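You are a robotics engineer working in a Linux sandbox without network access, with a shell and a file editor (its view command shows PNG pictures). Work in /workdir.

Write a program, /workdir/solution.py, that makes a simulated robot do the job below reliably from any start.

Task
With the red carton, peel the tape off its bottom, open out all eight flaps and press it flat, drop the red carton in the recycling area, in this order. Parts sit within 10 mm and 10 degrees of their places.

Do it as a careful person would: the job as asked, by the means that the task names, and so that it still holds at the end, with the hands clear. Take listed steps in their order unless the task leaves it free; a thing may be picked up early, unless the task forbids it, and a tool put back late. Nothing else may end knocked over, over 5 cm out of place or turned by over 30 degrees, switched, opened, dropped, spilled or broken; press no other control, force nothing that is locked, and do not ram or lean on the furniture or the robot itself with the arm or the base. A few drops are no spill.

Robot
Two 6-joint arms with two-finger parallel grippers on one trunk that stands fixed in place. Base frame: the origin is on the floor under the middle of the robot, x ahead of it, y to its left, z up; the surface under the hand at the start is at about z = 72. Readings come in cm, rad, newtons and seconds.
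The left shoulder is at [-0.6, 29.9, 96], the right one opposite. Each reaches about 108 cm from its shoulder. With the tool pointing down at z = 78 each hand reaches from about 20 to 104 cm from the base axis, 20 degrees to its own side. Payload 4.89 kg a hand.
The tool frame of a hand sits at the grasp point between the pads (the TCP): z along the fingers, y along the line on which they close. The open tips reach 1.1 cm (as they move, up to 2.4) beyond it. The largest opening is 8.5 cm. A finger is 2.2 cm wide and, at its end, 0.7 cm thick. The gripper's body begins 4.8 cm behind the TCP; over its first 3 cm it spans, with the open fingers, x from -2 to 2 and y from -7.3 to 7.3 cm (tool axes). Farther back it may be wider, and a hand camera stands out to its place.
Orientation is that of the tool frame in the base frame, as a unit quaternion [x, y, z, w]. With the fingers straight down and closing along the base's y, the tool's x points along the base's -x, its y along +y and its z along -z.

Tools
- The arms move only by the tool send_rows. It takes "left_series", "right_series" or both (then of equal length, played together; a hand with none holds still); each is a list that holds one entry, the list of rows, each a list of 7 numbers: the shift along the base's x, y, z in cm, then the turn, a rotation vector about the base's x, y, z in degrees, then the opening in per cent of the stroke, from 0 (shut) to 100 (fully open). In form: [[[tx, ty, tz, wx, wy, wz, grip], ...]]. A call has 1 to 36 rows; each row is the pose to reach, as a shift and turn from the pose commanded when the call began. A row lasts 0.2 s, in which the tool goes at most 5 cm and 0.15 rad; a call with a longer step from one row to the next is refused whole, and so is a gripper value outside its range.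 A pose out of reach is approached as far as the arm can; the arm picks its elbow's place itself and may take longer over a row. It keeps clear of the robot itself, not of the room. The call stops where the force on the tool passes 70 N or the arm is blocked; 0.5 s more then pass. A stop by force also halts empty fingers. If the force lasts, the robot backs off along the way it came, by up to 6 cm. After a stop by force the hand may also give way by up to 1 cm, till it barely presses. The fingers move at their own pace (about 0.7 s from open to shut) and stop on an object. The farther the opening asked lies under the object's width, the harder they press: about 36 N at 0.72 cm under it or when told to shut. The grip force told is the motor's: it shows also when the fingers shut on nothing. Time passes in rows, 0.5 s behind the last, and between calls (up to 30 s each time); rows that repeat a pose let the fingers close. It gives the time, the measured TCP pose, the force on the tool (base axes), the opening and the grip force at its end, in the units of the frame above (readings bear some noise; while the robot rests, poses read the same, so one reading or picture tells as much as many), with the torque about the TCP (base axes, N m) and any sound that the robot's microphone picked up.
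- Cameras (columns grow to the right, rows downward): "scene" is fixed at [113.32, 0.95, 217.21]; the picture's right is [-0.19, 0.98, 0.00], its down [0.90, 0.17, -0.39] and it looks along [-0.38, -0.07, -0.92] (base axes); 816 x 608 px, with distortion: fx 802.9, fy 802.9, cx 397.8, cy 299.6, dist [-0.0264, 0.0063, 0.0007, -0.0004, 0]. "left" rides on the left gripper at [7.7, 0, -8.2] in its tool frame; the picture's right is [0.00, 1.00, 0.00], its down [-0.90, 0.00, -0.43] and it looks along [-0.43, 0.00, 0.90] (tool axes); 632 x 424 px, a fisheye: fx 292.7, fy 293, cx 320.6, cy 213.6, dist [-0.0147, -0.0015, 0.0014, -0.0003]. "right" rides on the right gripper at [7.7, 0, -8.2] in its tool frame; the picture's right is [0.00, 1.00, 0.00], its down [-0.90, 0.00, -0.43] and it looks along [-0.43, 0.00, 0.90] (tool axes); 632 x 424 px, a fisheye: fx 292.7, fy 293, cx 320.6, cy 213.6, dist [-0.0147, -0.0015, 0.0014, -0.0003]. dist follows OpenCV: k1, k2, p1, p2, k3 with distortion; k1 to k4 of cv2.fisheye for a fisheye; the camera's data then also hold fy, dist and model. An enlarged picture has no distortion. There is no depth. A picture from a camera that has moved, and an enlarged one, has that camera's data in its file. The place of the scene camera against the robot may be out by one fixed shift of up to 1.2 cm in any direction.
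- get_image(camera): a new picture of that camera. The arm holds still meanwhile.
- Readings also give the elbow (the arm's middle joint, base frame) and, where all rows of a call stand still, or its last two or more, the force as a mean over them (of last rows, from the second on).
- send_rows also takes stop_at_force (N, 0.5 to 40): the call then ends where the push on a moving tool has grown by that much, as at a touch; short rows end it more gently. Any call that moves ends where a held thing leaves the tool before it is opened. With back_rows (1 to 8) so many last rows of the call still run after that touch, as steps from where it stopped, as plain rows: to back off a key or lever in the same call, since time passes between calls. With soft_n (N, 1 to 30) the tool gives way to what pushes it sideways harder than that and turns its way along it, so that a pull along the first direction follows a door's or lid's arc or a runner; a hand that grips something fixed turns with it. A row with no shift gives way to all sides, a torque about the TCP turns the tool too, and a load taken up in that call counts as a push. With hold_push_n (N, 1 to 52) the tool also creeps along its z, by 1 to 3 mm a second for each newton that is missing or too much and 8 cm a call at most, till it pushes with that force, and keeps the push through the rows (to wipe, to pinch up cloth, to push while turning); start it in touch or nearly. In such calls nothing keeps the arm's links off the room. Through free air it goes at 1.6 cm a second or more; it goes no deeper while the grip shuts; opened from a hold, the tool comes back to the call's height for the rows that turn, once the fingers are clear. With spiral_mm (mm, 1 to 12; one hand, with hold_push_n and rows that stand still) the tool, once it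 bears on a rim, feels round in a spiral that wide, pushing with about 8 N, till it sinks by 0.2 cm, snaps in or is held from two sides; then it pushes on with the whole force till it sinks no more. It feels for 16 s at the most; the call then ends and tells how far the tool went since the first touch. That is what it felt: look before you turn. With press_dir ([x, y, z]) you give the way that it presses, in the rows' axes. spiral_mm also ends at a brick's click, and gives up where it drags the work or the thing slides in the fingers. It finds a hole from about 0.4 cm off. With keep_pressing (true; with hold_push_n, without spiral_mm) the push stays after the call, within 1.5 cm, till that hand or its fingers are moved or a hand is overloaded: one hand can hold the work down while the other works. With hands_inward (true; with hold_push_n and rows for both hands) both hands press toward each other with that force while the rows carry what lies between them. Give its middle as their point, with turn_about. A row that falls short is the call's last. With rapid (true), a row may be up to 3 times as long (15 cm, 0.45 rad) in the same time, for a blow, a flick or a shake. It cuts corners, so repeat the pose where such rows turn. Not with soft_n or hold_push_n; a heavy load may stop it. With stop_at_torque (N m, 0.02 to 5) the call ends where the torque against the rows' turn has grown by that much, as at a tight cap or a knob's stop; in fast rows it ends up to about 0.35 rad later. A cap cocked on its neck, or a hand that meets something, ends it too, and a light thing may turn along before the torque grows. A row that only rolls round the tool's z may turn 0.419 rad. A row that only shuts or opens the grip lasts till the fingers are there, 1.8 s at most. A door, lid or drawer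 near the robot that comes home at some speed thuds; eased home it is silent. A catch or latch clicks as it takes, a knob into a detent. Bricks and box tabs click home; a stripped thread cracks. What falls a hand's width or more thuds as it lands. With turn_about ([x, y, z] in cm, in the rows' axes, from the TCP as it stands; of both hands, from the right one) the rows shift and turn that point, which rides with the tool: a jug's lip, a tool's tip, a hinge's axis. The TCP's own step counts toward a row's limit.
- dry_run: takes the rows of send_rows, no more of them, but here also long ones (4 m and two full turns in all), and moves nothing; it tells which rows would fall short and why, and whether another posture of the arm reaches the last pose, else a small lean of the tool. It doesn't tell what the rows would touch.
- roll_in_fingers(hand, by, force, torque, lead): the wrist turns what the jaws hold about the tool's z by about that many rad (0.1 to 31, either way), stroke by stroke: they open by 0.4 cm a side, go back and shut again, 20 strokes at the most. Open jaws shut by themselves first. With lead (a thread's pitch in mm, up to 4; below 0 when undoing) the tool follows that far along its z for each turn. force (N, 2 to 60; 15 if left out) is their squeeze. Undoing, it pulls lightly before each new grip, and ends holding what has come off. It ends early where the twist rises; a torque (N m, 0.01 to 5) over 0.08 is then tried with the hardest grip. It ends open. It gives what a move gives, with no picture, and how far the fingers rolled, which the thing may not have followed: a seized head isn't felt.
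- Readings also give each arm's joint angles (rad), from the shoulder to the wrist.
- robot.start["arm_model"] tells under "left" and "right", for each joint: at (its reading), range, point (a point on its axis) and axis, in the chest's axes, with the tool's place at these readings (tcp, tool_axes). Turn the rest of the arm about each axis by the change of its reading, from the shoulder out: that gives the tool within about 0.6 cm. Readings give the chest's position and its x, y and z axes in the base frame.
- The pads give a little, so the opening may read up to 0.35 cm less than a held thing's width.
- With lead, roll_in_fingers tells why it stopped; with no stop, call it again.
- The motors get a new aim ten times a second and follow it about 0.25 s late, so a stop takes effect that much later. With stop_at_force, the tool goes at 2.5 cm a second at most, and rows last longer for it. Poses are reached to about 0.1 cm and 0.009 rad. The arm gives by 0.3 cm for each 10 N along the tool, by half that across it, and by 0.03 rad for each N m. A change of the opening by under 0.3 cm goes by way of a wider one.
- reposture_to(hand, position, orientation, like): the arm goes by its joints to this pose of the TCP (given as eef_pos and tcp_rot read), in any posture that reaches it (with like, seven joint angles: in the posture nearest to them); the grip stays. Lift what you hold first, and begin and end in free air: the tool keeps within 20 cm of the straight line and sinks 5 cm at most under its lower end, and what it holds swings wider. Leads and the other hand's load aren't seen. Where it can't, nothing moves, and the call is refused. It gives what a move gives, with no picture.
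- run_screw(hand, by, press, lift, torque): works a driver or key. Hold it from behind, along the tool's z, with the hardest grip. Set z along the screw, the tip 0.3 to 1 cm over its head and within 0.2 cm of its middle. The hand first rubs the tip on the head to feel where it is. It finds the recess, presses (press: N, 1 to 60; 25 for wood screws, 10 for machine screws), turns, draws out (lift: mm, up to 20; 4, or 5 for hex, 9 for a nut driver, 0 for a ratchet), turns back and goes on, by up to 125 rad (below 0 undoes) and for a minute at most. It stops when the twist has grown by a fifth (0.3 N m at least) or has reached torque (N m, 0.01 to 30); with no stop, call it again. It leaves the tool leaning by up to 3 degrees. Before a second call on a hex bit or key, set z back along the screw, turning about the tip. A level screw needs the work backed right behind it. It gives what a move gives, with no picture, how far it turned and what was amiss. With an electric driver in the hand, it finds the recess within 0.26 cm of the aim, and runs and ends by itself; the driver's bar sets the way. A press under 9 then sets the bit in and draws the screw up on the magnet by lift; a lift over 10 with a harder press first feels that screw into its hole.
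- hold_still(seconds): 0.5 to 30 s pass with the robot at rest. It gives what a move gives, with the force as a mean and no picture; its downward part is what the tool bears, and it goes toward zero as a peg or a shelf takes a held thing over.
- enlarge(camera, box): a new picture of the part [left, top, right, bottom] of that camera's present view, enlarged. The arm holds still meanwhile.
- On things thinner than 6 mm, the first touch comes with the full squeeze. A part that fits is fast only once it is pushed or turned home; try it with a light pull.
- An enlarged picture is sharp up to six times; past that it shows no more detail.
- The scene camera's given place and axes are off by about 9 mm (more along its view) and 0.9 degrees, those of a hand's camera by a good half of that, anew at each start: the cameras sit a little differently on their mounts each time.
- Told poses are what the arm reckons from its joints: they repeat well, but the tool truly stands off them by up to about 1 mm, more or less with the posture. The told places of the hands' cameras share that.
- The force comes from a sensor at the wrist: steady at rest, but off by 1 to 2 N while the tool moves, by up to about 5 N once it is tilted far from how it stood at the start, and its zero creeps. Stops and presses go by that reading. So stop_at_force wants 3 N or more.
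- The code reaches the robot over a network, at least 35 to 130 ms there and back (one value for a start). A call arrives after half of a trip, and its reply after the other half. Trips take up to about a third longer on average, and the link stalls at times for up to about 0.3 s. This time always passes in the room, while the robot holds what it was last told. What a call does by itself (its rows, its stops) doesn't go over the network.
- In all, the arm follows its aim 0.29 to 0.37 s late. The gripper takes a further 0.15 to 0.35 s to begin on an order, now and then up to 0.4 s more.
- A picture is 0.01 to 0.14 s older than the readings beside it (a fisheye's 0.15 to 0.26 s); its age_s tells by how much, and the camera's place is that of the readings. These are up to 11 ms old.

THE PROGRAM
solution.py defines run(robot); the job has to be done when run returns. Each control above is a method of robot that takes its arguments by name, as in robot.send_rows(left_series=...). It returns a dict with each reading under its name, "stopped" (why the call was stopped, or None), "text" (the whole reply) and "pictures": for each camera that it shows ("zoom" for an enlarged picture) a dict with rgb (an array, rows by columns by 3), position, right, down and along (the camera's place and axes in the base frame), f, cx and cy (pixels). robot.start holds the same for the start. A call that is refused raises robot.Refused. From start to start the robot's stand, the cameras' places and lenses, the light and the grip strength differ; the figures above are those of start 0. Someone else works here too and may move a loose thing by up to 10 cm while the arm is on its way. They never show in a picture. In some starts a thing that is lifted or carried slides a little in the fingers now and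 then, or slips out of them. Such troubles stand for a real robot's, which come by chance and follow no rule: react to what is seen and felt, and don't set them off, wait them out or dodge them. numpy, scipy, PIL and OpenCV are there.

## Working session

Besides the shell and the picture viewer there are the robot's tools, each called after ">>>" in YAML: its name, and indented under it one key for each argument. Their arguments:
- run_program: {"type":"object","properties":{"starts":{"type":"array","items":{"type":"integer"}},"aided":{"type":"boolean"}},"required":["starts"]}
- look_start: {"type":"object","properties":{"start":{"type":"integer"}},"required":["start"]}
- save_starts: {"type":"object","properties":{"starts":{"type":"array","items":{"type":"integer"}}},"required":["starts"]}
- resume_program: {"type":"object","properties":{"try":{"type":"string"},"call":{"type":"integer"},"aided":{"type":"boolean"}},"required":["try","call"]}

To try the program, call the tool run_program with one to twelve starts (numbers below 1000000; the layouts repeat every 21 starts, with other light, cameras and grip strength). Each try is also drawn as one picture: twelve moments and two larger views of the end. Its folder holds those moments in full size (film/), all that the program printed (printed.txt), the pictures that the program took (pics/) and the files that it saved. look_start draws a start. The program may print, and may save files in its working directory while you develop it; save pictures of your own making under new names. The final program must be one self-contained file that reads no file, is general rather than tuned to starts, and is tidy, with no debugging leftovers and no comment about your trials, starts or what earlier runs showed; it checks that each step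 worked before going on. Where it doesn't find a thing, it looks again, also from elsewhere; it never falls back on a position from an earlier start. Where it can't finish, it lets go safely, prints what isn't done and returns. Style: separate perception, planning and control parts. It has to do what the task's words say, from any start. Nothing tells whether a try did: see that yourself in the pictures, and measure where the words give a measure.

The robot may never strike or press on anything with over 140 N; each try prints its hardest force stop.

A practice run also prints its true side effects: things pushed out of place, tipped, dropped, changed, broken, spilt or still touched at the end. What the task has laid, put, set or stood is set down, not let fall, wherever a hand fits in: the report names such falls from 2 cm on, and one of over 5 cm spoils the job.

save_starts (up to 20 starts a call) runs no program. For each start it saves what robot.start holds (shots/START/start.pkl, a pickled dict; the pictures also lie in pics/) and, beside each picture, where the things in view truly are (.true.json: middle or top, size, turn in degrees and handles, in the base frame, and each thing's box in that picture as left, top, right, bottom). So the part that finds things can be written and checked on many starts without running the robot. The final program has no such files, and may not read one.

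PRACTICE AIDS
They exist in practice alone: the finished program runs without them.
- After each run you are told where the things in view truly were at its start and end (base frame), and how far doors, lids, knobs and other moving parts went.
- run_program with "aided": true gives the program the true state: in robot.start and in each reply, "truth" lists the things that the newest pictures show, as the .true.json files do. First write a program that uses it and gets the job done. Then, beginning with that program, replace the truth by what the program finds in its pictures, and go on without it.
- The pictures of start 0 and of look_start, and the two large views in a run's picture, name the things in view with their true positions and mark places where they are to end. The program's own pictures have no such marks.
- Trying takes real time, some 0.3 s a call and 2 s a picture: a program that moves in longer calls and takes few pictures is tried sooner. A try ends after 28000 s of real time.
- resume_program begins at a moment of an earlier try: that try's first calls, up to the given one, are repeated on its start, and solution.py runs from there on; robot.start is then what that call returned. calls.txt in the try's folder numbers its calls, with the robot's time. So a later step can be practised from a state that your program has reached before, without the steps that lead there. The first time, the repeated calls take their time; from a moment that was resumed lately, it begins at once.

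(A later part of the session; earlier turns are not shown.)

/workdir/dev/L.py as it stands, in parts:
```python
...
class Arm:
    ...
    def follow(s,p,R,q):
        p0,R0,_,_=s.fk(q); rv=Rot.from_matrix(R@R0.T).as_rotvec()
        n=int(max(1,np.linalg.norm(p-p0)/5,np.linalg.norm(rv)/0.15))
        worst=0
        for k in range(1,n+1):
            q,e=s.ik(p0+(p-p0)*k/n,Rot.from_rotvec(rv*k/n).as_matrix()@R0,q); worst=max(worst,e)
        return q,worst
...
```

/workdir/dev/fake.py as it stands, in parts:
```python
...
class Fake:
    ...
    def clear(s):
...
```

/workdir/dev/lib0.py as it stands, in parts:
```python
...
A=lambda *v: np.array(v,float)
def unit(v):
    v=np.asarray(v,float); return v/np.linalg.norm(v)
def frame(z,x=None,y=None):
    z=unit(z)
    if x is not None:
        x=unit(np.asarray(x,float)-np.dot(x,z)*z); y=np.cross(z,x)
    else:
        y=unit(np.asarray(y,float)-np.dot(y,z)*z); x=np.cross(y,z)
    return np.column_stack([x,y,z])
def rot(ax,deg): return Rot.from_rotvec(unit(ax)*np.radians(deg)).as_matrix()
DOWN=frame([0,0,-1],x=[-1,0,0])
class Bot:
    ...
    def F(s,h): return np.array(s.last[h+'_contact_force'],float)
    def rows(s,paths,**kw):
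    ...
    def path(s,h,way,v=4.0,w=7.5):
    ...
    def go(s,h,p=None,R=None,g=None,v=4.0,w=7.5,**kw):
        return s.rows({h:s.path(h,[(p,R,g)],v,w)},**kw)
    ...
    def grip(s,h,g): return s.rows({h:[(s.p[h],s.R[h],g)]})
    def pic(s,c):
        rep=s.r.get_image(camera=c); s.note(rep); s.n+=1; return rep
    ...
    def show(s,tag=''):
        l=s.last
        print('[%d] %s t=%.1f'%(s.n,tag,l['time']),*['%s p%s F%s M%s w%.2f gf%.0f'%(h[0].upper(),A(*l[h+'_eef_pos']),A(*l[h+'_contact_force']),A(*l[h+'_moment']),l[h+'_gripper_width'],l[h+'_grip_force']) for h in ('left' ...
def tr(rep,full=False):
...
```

View /workdir/v/m.jpg

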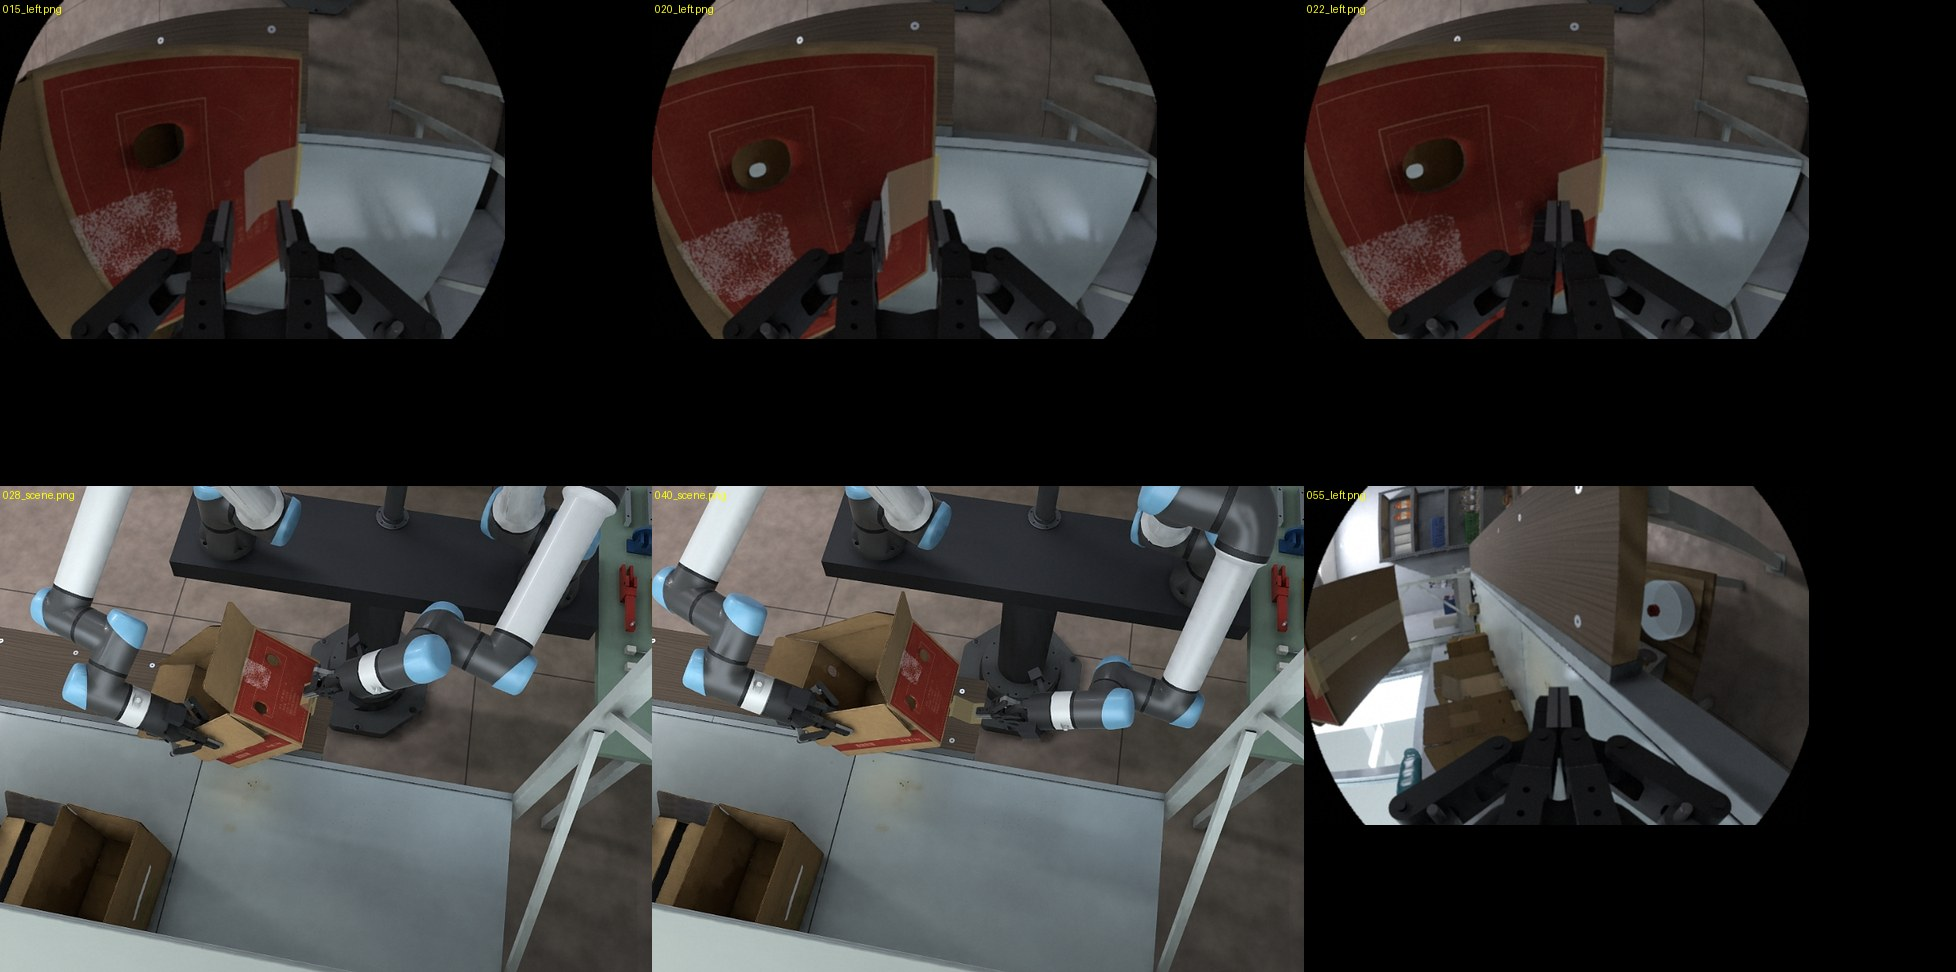

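```bash
cd /workdir/dev && cat > x.py <<'E'
Z=A(0,0,1)
def hd(deg): return A(np.cos(np.radians(deg)),np.sin(np.radians(deg)),0)
class Pose:
    def __init__(s,O,R): s.O=np.array(O,float); s.R=R
    def __call__(s,u,v,w): return s.O+s.R@A(u,v,w)
    def about(s,p,Q): return Pose(p+Q@(s.O-p),Q@s.R)
    def moved(s,d): return Pose(s.O+d,s.R)
def true_pose(b,cams=('scene',)):
    """frame of the right wall (u along it)"""
    T={}
    for c in cams:
        r=b.pic(c); tr(r); T.update({x['name']:x for x in r['truth']})
    for n,v in (('red carton side panel',-9.65),('red carton far side panel',9.65)):
        if n in T:
            t=T[n]; w=unit(t['axis']); u=unit(A(*t['centre'])-t['pivot']); u=unit(rot(w,-np.sign(v)*0.66)@u); R=frame(w,x=u)
            C=Pose(A(*t['centre'])-R@A(13.25,v,8.8),R)
            if v>0:
                a=np.radians(t['now']); C=C.moved(-R@A(19*np.sin(a),19*(np.cos(a)-1),0))
            print('   pose',C.O,'u',R[:,0],'w',R[:,2]); return C
def lying(mid,psi):
    R=frame(-hd(psi),x=hd(psi-90)); return Pose(A(mid[0],mid[1],72)-R@A(13.25,-9.8,8.8),R)
def probe(b,h,xy):
    b.go(h,A(*xy,77),DOWN,0); b.grip(h,0)
    b.rows({h:b.path(h,[(A(*xy,72.5),None,0)],v=0.2)},stop_at_force=5); b.show('probe')
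    b.go(h,A(*xy,85))
def s1(b,C,mid,psi):
    h='right'; R=C.R@DOWN
    b.way(h,[(C(13.25,7.5,34),R,100),(C(13.25,7.5,22.8),None,None)])
    b.way(h,[(C(13.25,7.5+2.15*k/8,22.8),None,100-12.5*k) for k in range(1,9)]+[(None,None,0)]*3); b.show('flap held')
    def hand(C,a):
        Q=C.R@rot([1,0,0],a); return C(13.25,9.65,17.4)+Q@A(0,0,5.4),Q@DOWN,0
    c0=C(13.25,0,0); C1=C.moved(A(60,-18,72)-c0)
    b.way(h,[hand(C.moved(0.3*Z),0),hand(C1.moved(0.3*Z),0)],v=2); true_pose(b)
    way=[]
    for t in np.linspace(0,90,16)[1:]:
        drag=-C1.R[:,1]*np.interp(t,[0,30,65,90],[0,-3,1,-2])
        Ct=C1.about(C1(0,-9.8,0),rot(C1.R[:,0],t)).moved(drag+0.15*Z); way.append(hand(Ct,-t))
    b.way(h,way,v=2); b.show('tipped'); true_pose(b)
    m0=Ct(13.25,0,8.8); p0=np.degrees(np.arctan2(-Ct.R[1,2],-Ct.R[0,2])); d=(psi-p0)%360
    way=[hand(lying(m0[:2]+(A(*mid)-m0[:2])*k,p0+d*k).moved(0.3*Z),-90) for k in np.linspace(0,1,28)]
    b.way(h,way+[hand(lying(mid,psi),-90)]); b.show('turned')
    b.grip(h,50); b.go(h,b.p[h]+10*Z)
def press(b,C,u,w,f=30):
    p=C(u,9.8,w)+2.4*Z
    b.way('left',[(A(b.p['left'][0],b.p['left'][1],112),None,0),(p+14*Z,rot(Z,-50)@DOWN,0),(p+1.5*Z,None,0)])
    b.rows({'left':b.path('left',[(p-1*Z,None,0)],v=0.2)},stop_at_force=5); b.show('touch')
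    b.go('left',b.p['left']-Z*0.03*(f-b.F('left')[2]),v=0.3); b.show('press')
def tab_hand(C,phi,beta):
    f=np.radians(phi); t=A(np.sin(f),0,np.cos(f)); n=A(np.cos(f),0,-np.sin(f)); be=np.radians(beta)
    z=-t*np.cos(be)-A(0,1,0)*np.sin(be); x=-t*np.sin(be)+A(0,1,0)*np.cos(be)
    return frame(z,x=x),n
def s3(b,C,beta=35,phi=55):
    h='right'; Rl,n=tab_hand(C,phi,beta); R=C.R@Rl; z=Rl[:,2]; x=Rl[:,0]
    def tcp(w,gap,g): # wall-side finger's corner
        return C(*(A(26.65+gap,1.2,w)+n*(0.7+g*0.085/2)-2.3*z-1.1*x))
    g=30
    b.way(h,[(A(45,-25,112),rot(Z,-60)@DOWN,g),(tcp(8.5,0.3,g)-10*R[:,2],R,g)]); b.pic(h)
    b.go(h,tcp(8.5,0.3,g),v=2); b.show('near')
    b.go(h,tcp(8.5,0.0,g)); b.show('wall'); tr(b.pic(h))
    b.go(h,tcp(5.6,0.0,g),v=0.5); b.show('under'); tr(b.pic(h))
    b.way(h,[(tcp(5.6,0.05,k),R,k) for k in (25,20,15,10,5,0,0,0,0)]); b.show('pinch'); tr(b.pic(h))
def run(robot):
    b=Bot(robot)
    C=true_pose(b) if not hasattr(robot,'off') else Pose(A(59,-21,72)+robot.off,rot(Z,2.8))
    b.go('left',[45,20,118])
    b.go('right',[50,-50,100]); probe(b,'right',(50,-50)); probe(b,'right',(70,-50)); b.go('right',[65,-50,110])
    mid,psi=(60,-24),-115
    s1(b,C,mid,psi)
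    b.go('right',[45,-45,115],DOWN)
    C=true_pose(b) if not hasattr(robot,'off') else lying(mid,psi)
    press(b,C,19,7)
    C=true_pose(b) if not hasattr(robot,'off') else lying(mid,psi)
    s3(b,C)
    b.pic('scene')
E
cat lib0.py x.py > ../solution.py; python3 fake.py 0 | cut -c1-200
```

```text
START 0
     call 1 l q[12 -8 92 84 90 12] err0.000 dq0.08 s1.00
     call 2 r q[-28  -5 116 111  90 -28] err0.000 dq0.12 s1.00
     call 3 r q[-28  20 132 152  90 -28] err0.000 dq0.13 s1.00
     call 4 r q[-28  20 132 152  90 -28] err0.000 dq0.00 s1.00
     call 5 r q[-28  28 133 161  90 -28] err0.000 dq0.01 s1.00 rtab=5(body)
probe
     call 6 r q[-28   8 129 137  90 -28] err0.000 dq0.10 s1.00
     call 7 r q[-19  38  99 136  90 -19] err0.000 dq0.10 s1.00
     call 8 r q[-19  38  99 136  90 -19] err0.000 dq0.00 s1.00
     call 9 r q[-19  42  99 141  90 -19] err0.000 dq0.00 s1.00 rtab=5(body)
probe
     call 10 r q[-19  31  96 127  90 -19] err0.000 dq0.07 s1.00
     call 11 r q[-21  12  83  95  90 -21] err0.000 dq0.09 s1.00
     call 12 r q[ 13  34  75 108  90  10] err0.000 dq0.09 s1.00
     call 13 r q[ 15  35  73 108  90  12] err0.000 dq0.00 s1.00
flap held
     call 14 r q[ 20  22  92 114  90  17] err0.000 dq0.06 s1.00Traceback (most recent call last):
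  File "/workdir/dev/fake.py", line 58, in <module>
    for st in sys.argv[1:]: print('START',st); ns['run'](Fake(int(st)))
                                               ~~~~~~~~~^^^^^^^^^^^^^^^
  File "<string>", line 155, in run
  File "<string>", line 120, in s1
  File "<string>", line 99, in true_pose
TypeError: 'NoneType' object is not iterable
```

```bash
cd /workdir/dev && sed -i "s/for x in r\['truth'\]})/for x in r['truth'] or []})/" x.py; cat lib0.py x.py > ../solution.py; python3 fake.py 0 | cut -c1-200 | tail -22
```

```text
     call 14 r q[ 20  22  92 114  90  17] err0.000 dq0.06 s1.00
     call 15 r q[-15  11 104 115  90 -18] err0.000 dq0.03 s1.00
tipped
     call 16 r q[  12   21   91  112   90 -143] err0.000 dq0.09 s1.00
turned
     call 17 r q[  12   21   91  112   90 -143] err0.000 dq0.00 s1.00
     call 18 r q[  12   18   80   98   90 -143] err0.000 dq0.08 s1.00
     call 19 r q[-24 -17 103  86  90 -24] err0.000 dq0.11 s1.00
     call 20 l q[44 47 51 98 90 -6] err0.000 dq0.22 s1.00
     call 21 l q[ 44  48  53 101  90  -6] err0.000 dq0.00 s1.00
touch
     call 22 l q[ 44  48  54 102  90  -6] err0.000 dq0.01 s1.00
press
  !! call 23 r q[ 49  23 113 110 141 -59] err0.000 dq0.20 s0.63 arms=-8(w2/w3) rself=-0(fore/cam)
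  !! call 24 r q[ 40  27 123 136 144 -72] err0.000 dq0.10 s0.59 arms=3(cam/cam) rself=0(fore/cam)
near
  !! call 25 r q[ 40  28 122 136 144 -73] err0.000 dq0.01 s0.59 arms=3(cam/cam) rself=2(fore/cam)
wall
  !! call 26 r q[ 39  26 127 141 144 -75] err0.000 dq0.02 s0.59 arms=3(cam/cam) rself=2(fore/cam)
under
  !! call 27 r q[ 38  27 125 140 144 -76] err0.000 dq0.01 s0.59 arms=3(cam/cam) rself=2(fore/cam)
pinch
```

```bash
cd /workdir/dev && cat > srch.py <<'E'
from fake import *
exec(open('x.py').read())
for st,mids in ((0,[(57,-24),(57,-32),(60,-32)]),(1,[(53,-24),(53,-32),(56,-32)])):
  F=Fake(st)
  for mid in mids:
    for psi in (-85,-100):
      for beta in (20,40):
        C=lying(mid,psi); phi=55
        F.q['left'],e0=F.arm['left'].follow(C(17,12.2,7),rot(Z,-50)@DOWN,F.arm['left'].q0)
        Rl,n=tab_hand(C,phi,beta); R=C.R@Rl
        q,_=F.arm['right'].follow(A(45,-30,110),rot(Z,-40)@DOWN,F.arm['right'].q0)
        out=[]
        for back in (8,0):
            F.q['right'],e=F.arm['right'].follow(C(29,2,8)-back*R[:,2],R,q); c=F.clear()
            out.append('q%s e%.2f '%(np.round(np.degrees(F.q['right'])).astype(int),e+e0)+' '.join('%s=%.0f(%s)'%(a,*v) for a,v in c.items() if v[0]<7))
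        print(st,mid,psi,beta,' | '.join(out))
E
python3 srch.py
```

```text
0 (57, -24) -85 20 q[ 49  39 150 217 157 175] e1.14 rself=2(fore/w3) | q[ 35  53 145 247 148 175] e0.71 arms=4(w2/elbow) rself=1(fore/w3)
0 (57, -24) -85 40 q[ 38  10 152 186 135 175] e1.10 rself=5(fore/w3) | q[ 27  29 151 213 130 175] e0.87 arms=6(cam/cam) rself=5(fore/w3)
0 (57, -24) -100 20 q[ 53  24 134 136 158 -66] e0.00 rself=1(fore/cam) | q[ 43  37 139 182 160 -97] e0.00 rself=2(fore/body)
0 (57, -24) -100 40 q[ 46  11 136 147 140 -89] e0.00 rself=4(fore/cam) | q[  36   23  141  173  139 -103] e0.00 arms=5(cam/cam) rself=4(fore/w3)
0 (57, -32) -85 20 q[ 35  54 157 260 149 175] e0.81 arms=5(w2/elbow) rself=-0(fore/w3) | q[ 18  62 151 273 134 175] e0.55 arms=-4(w2/elbow) rself=0(fore/w3)
0 (57, -32) -85 40 q[ 22  12 163 211 127 175] e0.86 rself=6(fore/w3) | q[ 10  36 159 237 120 175] e0.66 arms=4(cam/cam) rself=4(upper/w3)
0 (57, -32) -100 20 q[ 46  27 147 172 160 -88] e0.00 rself=2(fore/w3) | q[  32   46  145  223  156 -123] e0.00 arms=6(w2/elbow) rself=2(fore/w3)
0 (57, -32) -100 40 q[  36    7  148  166  139 -104] e0.00 arms=7(elbow/w3) rself=5(fore/w3) | q[  25   25  150  197  136 -120] e0.00 arms=5(cam/cam) rself=5(fore/w3)
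0 (60, -32) -85 20 q[ 31  52 154 259 145 175] e0.93 arms=6(w2/elbow) rself=0(fore/w3) | q[ 16  58 148 269 132 175] e0.71 arms=-1(w2/elbow) rself=1(fore/w3)
0 (60, -32) -85 40 q[ 19  14 159 211 125 175] e1.02 arms=6(cam/cam) rself=6(fore/w3) | q[  9  34 155 232 119 175] e0.85 arms=2(cam/cam) rself=5(fore/w3)
0 (60, -32) -100 20 q[ 42  31 144 183 160 -99] e0.59 rself=2(fore/body) | q[  30   47  142  225  155 -129] e0.59 arms=6(w2/elbow) rself=2(fore/w3)
0 (60, -32) -100 40 q[  33   10  145  170  138 -109] e0.59 arms=6(cam/cam) rself=5(fore/w3) | q[  23   26  146  197  135 -123] e0.59 arms=5(cam/cam) rself=5(fore/w3)
1 (53, -24) -85 20 q[ 55  33 154 200 159 175] e1.42 rself=2(fore/w3) | q[ 40  53 149 246 152 175] e0.84 arms=2(w2/elbow) rself=1(fore/w3)
1 (53, -24) -85 40 q[ 44   6 155 179 137 175] e1.23 rself=5(fore/w3) | q[ 32  28 156 213 132 175] e0.96 arms=7(cam/cam) rself=5(fore/w3)
1 (53, -24) -100 20 q[ 58  21 134 123 156 -56] e0.00 rself=-1(fore/cam) | q[ 47  32 142 168 160 -84] e0.00 rself=2(fore/w3)
1 (53, -24) -100 40 q[ 50   8 138 140 140 -82] e0.00 rself=3(fore/cam) | q[ 40  20 144 169 140 -97] e0.00 arms=5(cam/cam) rself=4(fore/w3)
1 (53, -32) -85 20 q[ 30 112 164 273 131 175] e1.78 rtab=2(elbow) rself=-3(upper/w3) | q[  7 112 164 273 112 175] e1.76 arms=6(fing/elbow) rtab=2(elbow) rself=-4(upper/w3)
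1 (53, -32) -85 40 q[ 28   8 164 206 131 175] e0.86 rself=5(fore/w3) | q[ 13  40 164 246 121 175] e0.62 arms=5(w2/elbow) rself=1(upper/w3)
1 (53, -32) -100 20 q[ 51  20 148 153 159 -74] e0.00 rself=2(fore/cam) | q[  37   45  150  217  158 -113] e0.00 arms=5(w2/fore) rself=2(fore/body)
1 (53, -32) -100 40 q[ 40   3 150 158 140 -97] e0.00 rself=4(fore/w3) | q[  28   23  154  196  137 -115] e0.00 arms=5(cam/cam) rself=5(fore/w3)
1 (56, -32) -85 20 q[ 37  55 158 260 150 175] e0.77 arms=3(elbow/elbow) rself=-0(fore/w3) | q[ 18  63 153 273 134 175] e0.55 arms=-5(w2/elbow) rself=0(fore/w3)
1 (56, -32) -85 40 q[ 23  11 164 210 128 175] e0.80 rself=6(fore/w3) | q[ 11  37 161 239 120 175] e0.59 arms=5(cam/cam) rself=4(upper/w3)
1 (56, -32) -100 20 q[ 47  25 147 167 160 -85] e0.00 rself=2(fore/w3) | q[  33   46  147  222  157 -121] e0.00 arms=6(w2/elbow) rself=2(fore/w3)
1 (56, -32) -100 40 q[  37    6  149  164  139 -103] e0.00 rself=4(fore/w3) | q[  26   24  151  197  136 -119] e0.00 arms=5(cam/cam) rself=5(fore/w3)
```

```bash
cd /workdir/dev && python3 - <<'E'
s=open('x.py').read()
i=s.index('def s3(')
s=s[:i]+'''def s3(b,C,beta=45,phi=60):
    h='right'; Rl,n=tab_hand(C,phi,beta); R=C.R@Rl; z=Rl[:,2]; x=Rl[:,0]
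    def tcp(w,gap,g): # wall-side finger's corner
        return C(*(A(26.65+gap,-0.3,w)+n*(0.7+g*0.085/2)-2.3*z+1.1*x))
    g=30
    b.way(h,[(A(42,-30,108),rot(Z,-40)@rot([0,1,0],-20)@DOWN,g),(tcp(8.5,0.3,g)+A(-3,0,12),R,g),(tcp(8.5,2,g),R,g)]); b.pic(h)
    b.go(h,tcp(8.5,0.0,g)); b.show('wall'); tr(b.pic(h))
    b.go(h,tcp(5.4,0.0,g),v=0.5); b.show('under'); tr(b.pic(h))
    b.way(h,[(tcp(5.4,0.05,k),R,k) for k in (25,20,15,10,5,0,0,0,0)]); b.show('pinch'); tr(b.pic(h))
def s4(b,C,phi=60):
    h='right'; J0=C(26.7,0,4.5); p0,R0=b.p[h],b.R[h]
    d=lambda a:A(np.sin(np.radians(a)),np.cos(np.radians(a)))
    def hand(T,aT):
        Q=rot(Z,aT-phi); return C(T[0],0,T[1])+Q@(p0-J0),Q@R0,0
    b.way(h,[hand((26.7,4.5),a) for a in np.linspace(phi,100,7)[1:]]); b.show('tab up')
    for k,a1 in enumerate([5,10,15,25,40,60,90,120,150,180,200,220]):
        aT=np.interp(a1,[0,90,220],[100,120,150])
        b.go(h,*hand(A(26.7,0)+4.5*d(a1),aT),v=1); b.show('a1=%d'%a1)
        if k%4==3: tr(b.pic('scene'))
    for k,s in enumerate(np.arange(1,31,1.0)):
        a=np.interp(s,[0,27],[220,210])
        b.go(h,*hand(A(26.7-s,0)+(4.5+s)*d(a),150),v=1); b.show('s=%d'%s)
        if k%6==5: tr(b.pic('scene'))
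def run(robot):
    b=Bot(robot)
    C=true_pose(b) if not hasattr(robot,'off') else Pose(A(59,-21,72)+robot.off,rot(Z,2.8))
    b.go('left',[45,20,118])
    b.go('right',[50,-50,100]); probe(b,'right',(50,-50)); probe(b,'right',(70,-50)); b.go('right',[65,-50,110])
    mid,psi=(58,-25),-100
    s1(b,C,mid,psi)
    b.go('right',[45,-45,115],DOWN)
    C=true_pose(b) if not hasattr(robot,'off') else lying(mid,psi)
    press(b,C,15,6)
    C=true_pose(b) if not hasattr(robot,'off') else lying(mid,psi)
    s3(b,C)
    s4(b,C)
'''
open('x.py','w').write(s)
E
cat lib0.py x.py > ../solution.py; python3 fake.py 0 | cut -c1-200 | grep -v "^[sa]1*=" | tail -58 | awk 'NR<22 || NR%4==0'
```

```text
     call 18 r q[  12   12   87  100   90 -158] err0.000 dq0.08 s1.00
     call 19 r q[-24 -17 103  86  90 -24] err0.000 dq0.11 s1.00
  !! call 20 l q[45 56 34 90 90 -5] err0.319 dq0.41 s1.00
     call 21 l q[45 56 38 94 90 -5] err0.000 dq0.00 s1.00
touch
     call 22 l q[45 56 39 95 90 -5] err0.000 dq0.01 s1.00
press
  !! call 23 r q[  32   20  145  182  132 -115] err0.000 dq0.23 s0.73 arms=1(w2/body) rself=1(fore/cam)
     call 24 r q[  30   21  144  184  132 -117] err0.000 dq0.05 s0.75 arms=5(cam/cam) rself=5(fore/w3)
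wall
     call 25 r q[  26   21  148  191  130 -123] err0.000 dq0.02 s0.75 arms=5(cam/cam) rself=5(fore/w3)
under
     call 26 r q[  27   21  146  189  130 -121] err0.000 dq0.01 s0.76 arms=5(cam/cam) rself=5(fore/w3)
pinch
  !! call 27 r q[   5   31  161  237   94 -175] err0.025 dq0.18 s0.80 arms=6(cam/cam) rself=3(upper/w3)
tab up
  !! call 28 r q[   4   32  162  239   92 -175] err0.049 dq0.03 s1.00 rself=3(upper/w3)
  !! call 29 r q[   3   33  163  240   91 -175] err0.073 dq0.03 s1.00 rself=2(upper/w3)
  !! call 30 r q[   2   34  164  242   89 -175] err0.100 dq0.03 s1.00 rself=1(upper/w3)
  !! call 31 r q[   0   36  164  246   86 -175] err0.169 dq0.07 s1.00 rself=0(upper/w3)
  !! call 32 r q[  -7   41  164  254   78 -175] err0.313 dq0.07 s0.98 rself=-1(upper/w3)
  !! call 35 r q[ -27  112  164  273   69 -175] err1.554 dq0.25 s0.89 rtab=2(elbow) rself=-4(upper/w3)
  !! call 39 r q[ -43    3  158  158   45 -175] err1.727 dq0.04 s0.71
  !! call 43 r q[ -41   11  147  157   45 -175] err1.696 dq0.02 s0.71
  !! call 47 r q[ -41   18  137  154   45 -175] err1.680 dq0.02 s0.71
  !! call 51 r q[ -41   24  126  149   45 -175] err1.674 dq0.02 s0.71
  !! call 55 r q[ -41   29  115  144   45 -175] err1.676 dq0.02 s0.71
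  !! call 59 r q[ -41   35  103  138   45 -175] err1.681 dq0.03 s0.71
  !! call 63 r q[ -41   42   91  131   45 -175] err1.689 dq0.03 s0.71 rbox=6(cam)
  !! call 67 r q[ -42   49   77  124   45 -175] err1.696 dq0.03 s0.71 rbox=1(cam)
```

```bash
cd /workdir; ls; ls dev runs; cat dev/lib0.py; cat dev/x.py
```

```text
dev
dump.py
pics
runs
shots
solution.py
start0
v
dev:
L.py
cam.py
e1.py
e2.py
e3.py
e4.py
e5.py
fake.py
kin.py
last.sh
lib0.py
mont.py
srch.py
x.py

runs:
002_start1
004_start0
005_start1
006_start1
007_start1
008_start0
import numpy as np, pickle
from scipy.spatial.transform import Rotation as Rot, Slerp
np.set_printoptions(precision=2, suppress=True, linewidth=200)
A=lambda *v: np.array(v,float)
def unit(v):
    v=np.asarray(v,float); return v/np.linalg.norm(v)
def frame(z,x=None,y=None):
    z=unit(z)
    if x is not None:
        x=unit(np.asarray(x,float)-np.dot(x,z)*z); y=np.cross(z,x)
    else:
        y=unit(np.asarray(y,float)-np.dot(y,z)*z); x=np.cross(y,z)
    return np.column_stack([x,y,z])
def rot(ax,deg): return Rot.from_rotvec(unit(ax)*np.radians(deg)).as_matrix()
DOWN=frame([0,0,-1],x=[-1,0,0])
class Bot:
    def __init__(s,robot):
        s.r=robot; s.last=robot.start; s.p={}; s.R={}; s.g={}; s.truth={}
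        s.n=0
        for h in ('left','right'):
            s.sync(h); s.g[h]=min(100,max(0,s.last[h+'_gripper_width']/8.5*100))
            if s.last[h+'_grip_force']>5: s.g[h]=0
        s.note(s.last)
    def sync(s,h):
        s.p[h]=np.array(s.last[h+'_eef_pos'],float); s.R[h]=Rot.from_quat(s.last[h+'_tcp_rot']).as_matrix()
    def note(s,rep):
        t=rep.get('truth')
        if t:
            if isinstance(t,dict): t=t.get('things',t)
            for x in t: s.truth[x['name']]=x
    def pos(s,h): return np.array(s.last[h+'_eef_pos'],float)
    def F(s,h): return np.array(s.last[h+'_contact_force'],float)
    def rows(s,paths,**kw):
        n=max(len(v) for v in paths.values())
        i=0
        while i<n:
            args={}
            for h,v in paths.items():
                v=v+[v[-1]]*(n-len(v))
                rows=[]
                for p,R,g in v[i:i+36]:
                    rows.append([*map(float,p-s.p[h]),*map(float,np.degrees(Rot.from_matrix(R@s.R[h].T).as_rotvec())),float(g)])
                args[h+'_series']=[rows]
            rep=s.r.send_rows(**args,**kw); s.last=rep; s.note(rep); s.n+=1
            for h,v in paths.items():
                v=v+[v[-1]]*(n-len(v))
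                s.p[h],s.R[h],s.g[h]=v[min(i+36,n)-1]
            extra=[l for l in rep['text'].split('\n') if l and not l.startswith(('time:','left_','right_','chest','left joints allow','right joints allow'))]
            if extra: print('   NOTE',extra)
            if rep['stopped'] or 'short by' in rep['text'] or 'out of reach' in rep['text']:
                print('STOPPED',rep['stopped'])
                for h in paths: s.sync(h)
                return rep
            i+=36
        return rep
    def path(s,h,way,v=4.0,w=7.5):
        p0,R0,g0=s.p[h],s.R[h],s.g[h]; out=[]
        for p,R,g in way:
            p=p0 if p is None else np.array(p,float); R=R0 if R is None else R; g=g0 if g is None else g
            rv=Rot.from_matrix(R@R0.T).as_rotvec()
            n=int(max(1,np.ceil(np.linalg.norm(p-p0)/v-1e-6),np.ceil(np.degrees(np.linalg.norm(rv))/w-1e-6)))
            for k in range(1,n+1):
                out.append((p0+(p-p0)*k/n,Rot.from_rotvec(rv*k/n).as_matrix()@R0,g))
            p0,R0,g0=p,R,g
        return out
    def go(s,h,p=None,R=None,g=None,v=4.0,w=7.5,**kw):
        return s.rows({h:s.path(h,[(p,R,g)],v,w)},**kw)
    def way(s,h,way,v=4.0,w=7.5,**kw):
        return s.rows({h:s.path(h,way,v,w)},**kw)
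    def grip(s,h,g): return s.rows({h:[(s.p[h],s.R[h],g)]})
    def pic(s,c):
        rep=s.r.get_image(camera=c); s.note(rep); s.n+=1; return rep
    def zoom(s,c,box):
        rep=s.r.enlarge(camera=c,box=box); s.note(rep); s.n+=1; return rep
    def show(s,tag=''):
        l=s.last
        print('[%d] %s t=%.1f'%(s.n,tag,l['time']),*['%s p%s F%s M%s w%.2f gf%.0f'%(h[0].upper(),A(*l[h+'_eef_pos']),A(*l[h+'_contact_force']),A(*l[h+'_moment']),l[h+'_gripper_width'],l[h+'_grip_force']) for h in ('left','right')])
def tr(rep,full=False):
    t=rep.get('truth') or []
    if isinstance(t,dict): t=t.get('things',t)
    o=[]
    for x in t:
        if x['name'].startswith('red'):
            if full: print('   ',{k:v for k,v in x.items() if k!='box'})
            elif 'now' in x: o.append('%s=%.0f'%(x['name'][11:].replace(' flap','').replace(' ','_'),x['now']))
            else: o.append('%s c%s yaw%s tilt%s'%(x['name'],x.get('centre'),x.get('yaw'),x.get('tilt')))
    if o: print('    ',' '.join(sorted(o)))
Z=A(0,0,1)
def hd(deg): return A(np.cos(np.radians(deg)),np.sin(np.radians(deg)),0)
class Pose:
    def __init__(s,O,R): s.O=np.array(O,float); s.R=R
    def __call__(s,u,v,w): return s.O+s.R@A(u,v,w)
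    def about(s,p,Q): return Pose(p+Q@(s.O-p),Q@s.R)
    def moved(s,d): return Pose(s.O+d,s.R)
def true_pose(b,cams=('scene',)):
    """frame of the right wall (u along it)"""
    T={}
    for c in cams:
        r=b.pic(c); tr(r); T.update({x['name']:x for x in r['truth'] or []})
    for n,v in (('red carton side panel',-9.65),('red carton far side panel',9.65)):
        if n in T:
            t=T[n]; w=unit(t['axis']); u=unit(A(*t['centre'])-t['pivot']); u=unit(rot(w,-np.sign(v)*0.66)@u); R=frame(w,x=u)
            C=Pose(A(*t['centre'])-R@A(13.25,v,8.8),R)
            if v>0:
                a=np.radians(t['now']); C=C.moved(-R@A(19*np.sin(a),19*(np.cos(a)-1),0))
            print('   pose',C.O,'u',R[:,0],'w',R[:,2]); return C
def lying(mid,psi):
    R=frame(-hd(psi),x=hd(psi-90)); return Pose(A(mid[0],mid[1],72)-R@A(13.25,-9.8,8.8),R)
def probe(b,h,xy):
    b.go(h,A(*xy,77),DOWN,0); b.grip(h,0)
    b.rows({h:b.path(h,[(A(*xy,72.5),None,0)],v=0.2)},stop_at_force=5); b.show('probe')
    b.go(h,A(*xy,85))
def s1(b,C,mid,psi):
    h='right'; R=C.R@DOWN
    b.way(h,[(C(13.25,7.5,34),R,100),(C(13.25,7.5,22.8),None,None)])
    b.way(h,[(C(13.25,7.5+2.15*k/8,22.8),None,100-12.5*k) for k in range(1,9)]+[(None,None,0)]*3); b.show('flap held')
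    def hand(C,a):
        Q=C.R@rot([1,0,0],a); return C(13.25,9.65,17.4)+Q@A(0,0,5.4),Q@DOWN,0
    c0=C(13.25,0,0); C1=C.moved(A(60,-18,72)-c0)
    b.way(h,[hand(C.moved(0.3*Z),0),hand(C1.moved(0.3*Z),0)],v=2); true_pose(b)
    way=[]
    for t in np.linspace(0,90,16)[1:]:
        drag=-C1.R[:,1]*np.interp(t,[0,30,65,90],[0,-3,1,-2])
        Ct=C1.about(C1(0,-9.8,0),rot(C1.R[:,0],t)).moved(drag+0.15*Z); way.append(hand(Ct,-t))
    b.way(h,way,v=2); b.show('tipped'); true_pose(b)
    m0=Ct(13.25,0,8.8); p0=np.degrees(np.arctan2(-Ct.R[1,2],-Ct.R[0,2])); d=(psi-p0)%360
    way=[hand(lying(m0[:2]+(A(*mid)-m0[:2])*k,p0+d*k).moved(0.3*Z),-90) for k in np.linspace(0,1,28)]
    b.way(h,way+[hand(lying(mid,psi),-90)]); b.show('turned')
    b.grip(h,50); b.go(h,b.p[h]+10*Z)
def press(b,C,u,w,f=30):
    p=C(u,9.8,w)+2.4*Z
    b.way('left',[(A(b.p['left'][0],b.p['left'][1],112),None,0),(p+14*Z,rot(Z,-50)@DOWN,0),(p+1.5*Z,None,0)])
    b.rows({'left':b.path('left',[(p-1*Z,None,0)],v=0.2)},stop_at_force=5); b.show('touch')
    b.go('left',b.p['left']-Z*0.03*(f-b.F('left')[2]),v=0.3); b.show('press')
def tab_hand(C,phi,beta):
    f=np.radians(phi); t=A(np.sin(f),0,np.cos(f)); n=A(np.cos(f),0,-np.sin(f)); be=np.radians(beta)
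    z=-t*np.cos(be)-A(0,1,0)*np.sin(be); x=-t*np.sin(be)+A(0,1,0)*np.cos(be)
    return frame(z,x=x),n
def s3(b,C,beta=45,phi=60):
    h='right'; Rl,n=tab_hand(C,phi,beta); R=C.R@Rl; z=Rl[:,2]; x=Rl[:,0]
    def tcp(w,gap,g): # wall-side finger's corner
        return C(*(A(26.65+gap,-0.3,w)+n*(0.7+g*0.085/2)-2.3*z+1.1*x))
    g=30
    b.way(h,[(A(42,-30,108),rot(Z,-40)@rot([0,1,0],-20)@DOWN,g),(tcp(8.5,0.3,g)+A(-3,0,12),R,g),(tcp(8.5,2,g),R,g)]); b.pic(h)
    b.go(h,tcp(8.5,0.0,g)); b.show('wall'); tr(b.pic(h))
    b.go(h,tcp(5.4,0.0,g),v=0.5); b.show('under'); tr(b.pic(h))
    b.way(h,[(tcp(5.4,0.05,k),R,k) for k in (25,20,15,10,5,0,0,0,0)]); b.show('pinch'); tr(b.pic(h))
def s4(b,C,phi=60):
    h='right'; J0=C(26.7,0,4.5); p0,R0=b.p[h],b.R[h]
    d=lambda a:A(np.sin(np.radians(a)),np.cos(np.radians(a)))
    def hand(T,aT):
        Q=rot(Z,aT-phi); return C(T[0],0,T[1])+Q@(p0-J0),Q@R0,0
    b.way(h,[hand((26.7,4.5),a) for a in np.linspace(phi,100,7)[1:]]); b.show('tab up')
    for k,a1 in enumerate([5,10,15,25,40,60,90,120,150,180,200,220]):
        aT=np.interp(a1,[0,90,220],[100,120,150])
        b.go(h,*hand(A(26.7,0)+4.5*d(a1),aT),v=1); b.show('a1=%d'%a1)
        if k%4==3: tr(b.pic('scene'))
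    for k,s in enumerate(np.arange(1,31,1.0)):
        a=np.interp(s,[0,27],[220,210])
        b.go(h,*hand(A(26.7-s,0)+(4.5+s)*d(a),150),v=1); b.show('s=%d'%s)
        if k%6==5: tr(b.pic('scene'))
def run(robot):
    b=Bot(robot)
    C=true_pose(b) if not hasattr(robot,'off') else Pose(A(59,-21,72)+robot.off,rot(Z,2.8))
    b.go('left',[45,20,118])
    b.go('right',[50,-50,100]); probe(b,'right',(50,-50)); probe(b,'right',(70,-50)); b.go('right',[65,-50,110])
    mid,psi=(58,-25),-100
    s1(b,C,mid,psi)
    b.go('right',[45,-45,115],DOWN)
    C=true_pose(b) if not hasattr(robot,'off') else lying(mid,psi)
    press(b,C,15,6)
    C=true_pose(b) if not hasattr(robot,'off') else lying(mid,psi)
    s3(b,C)
    s4(b,C)
```

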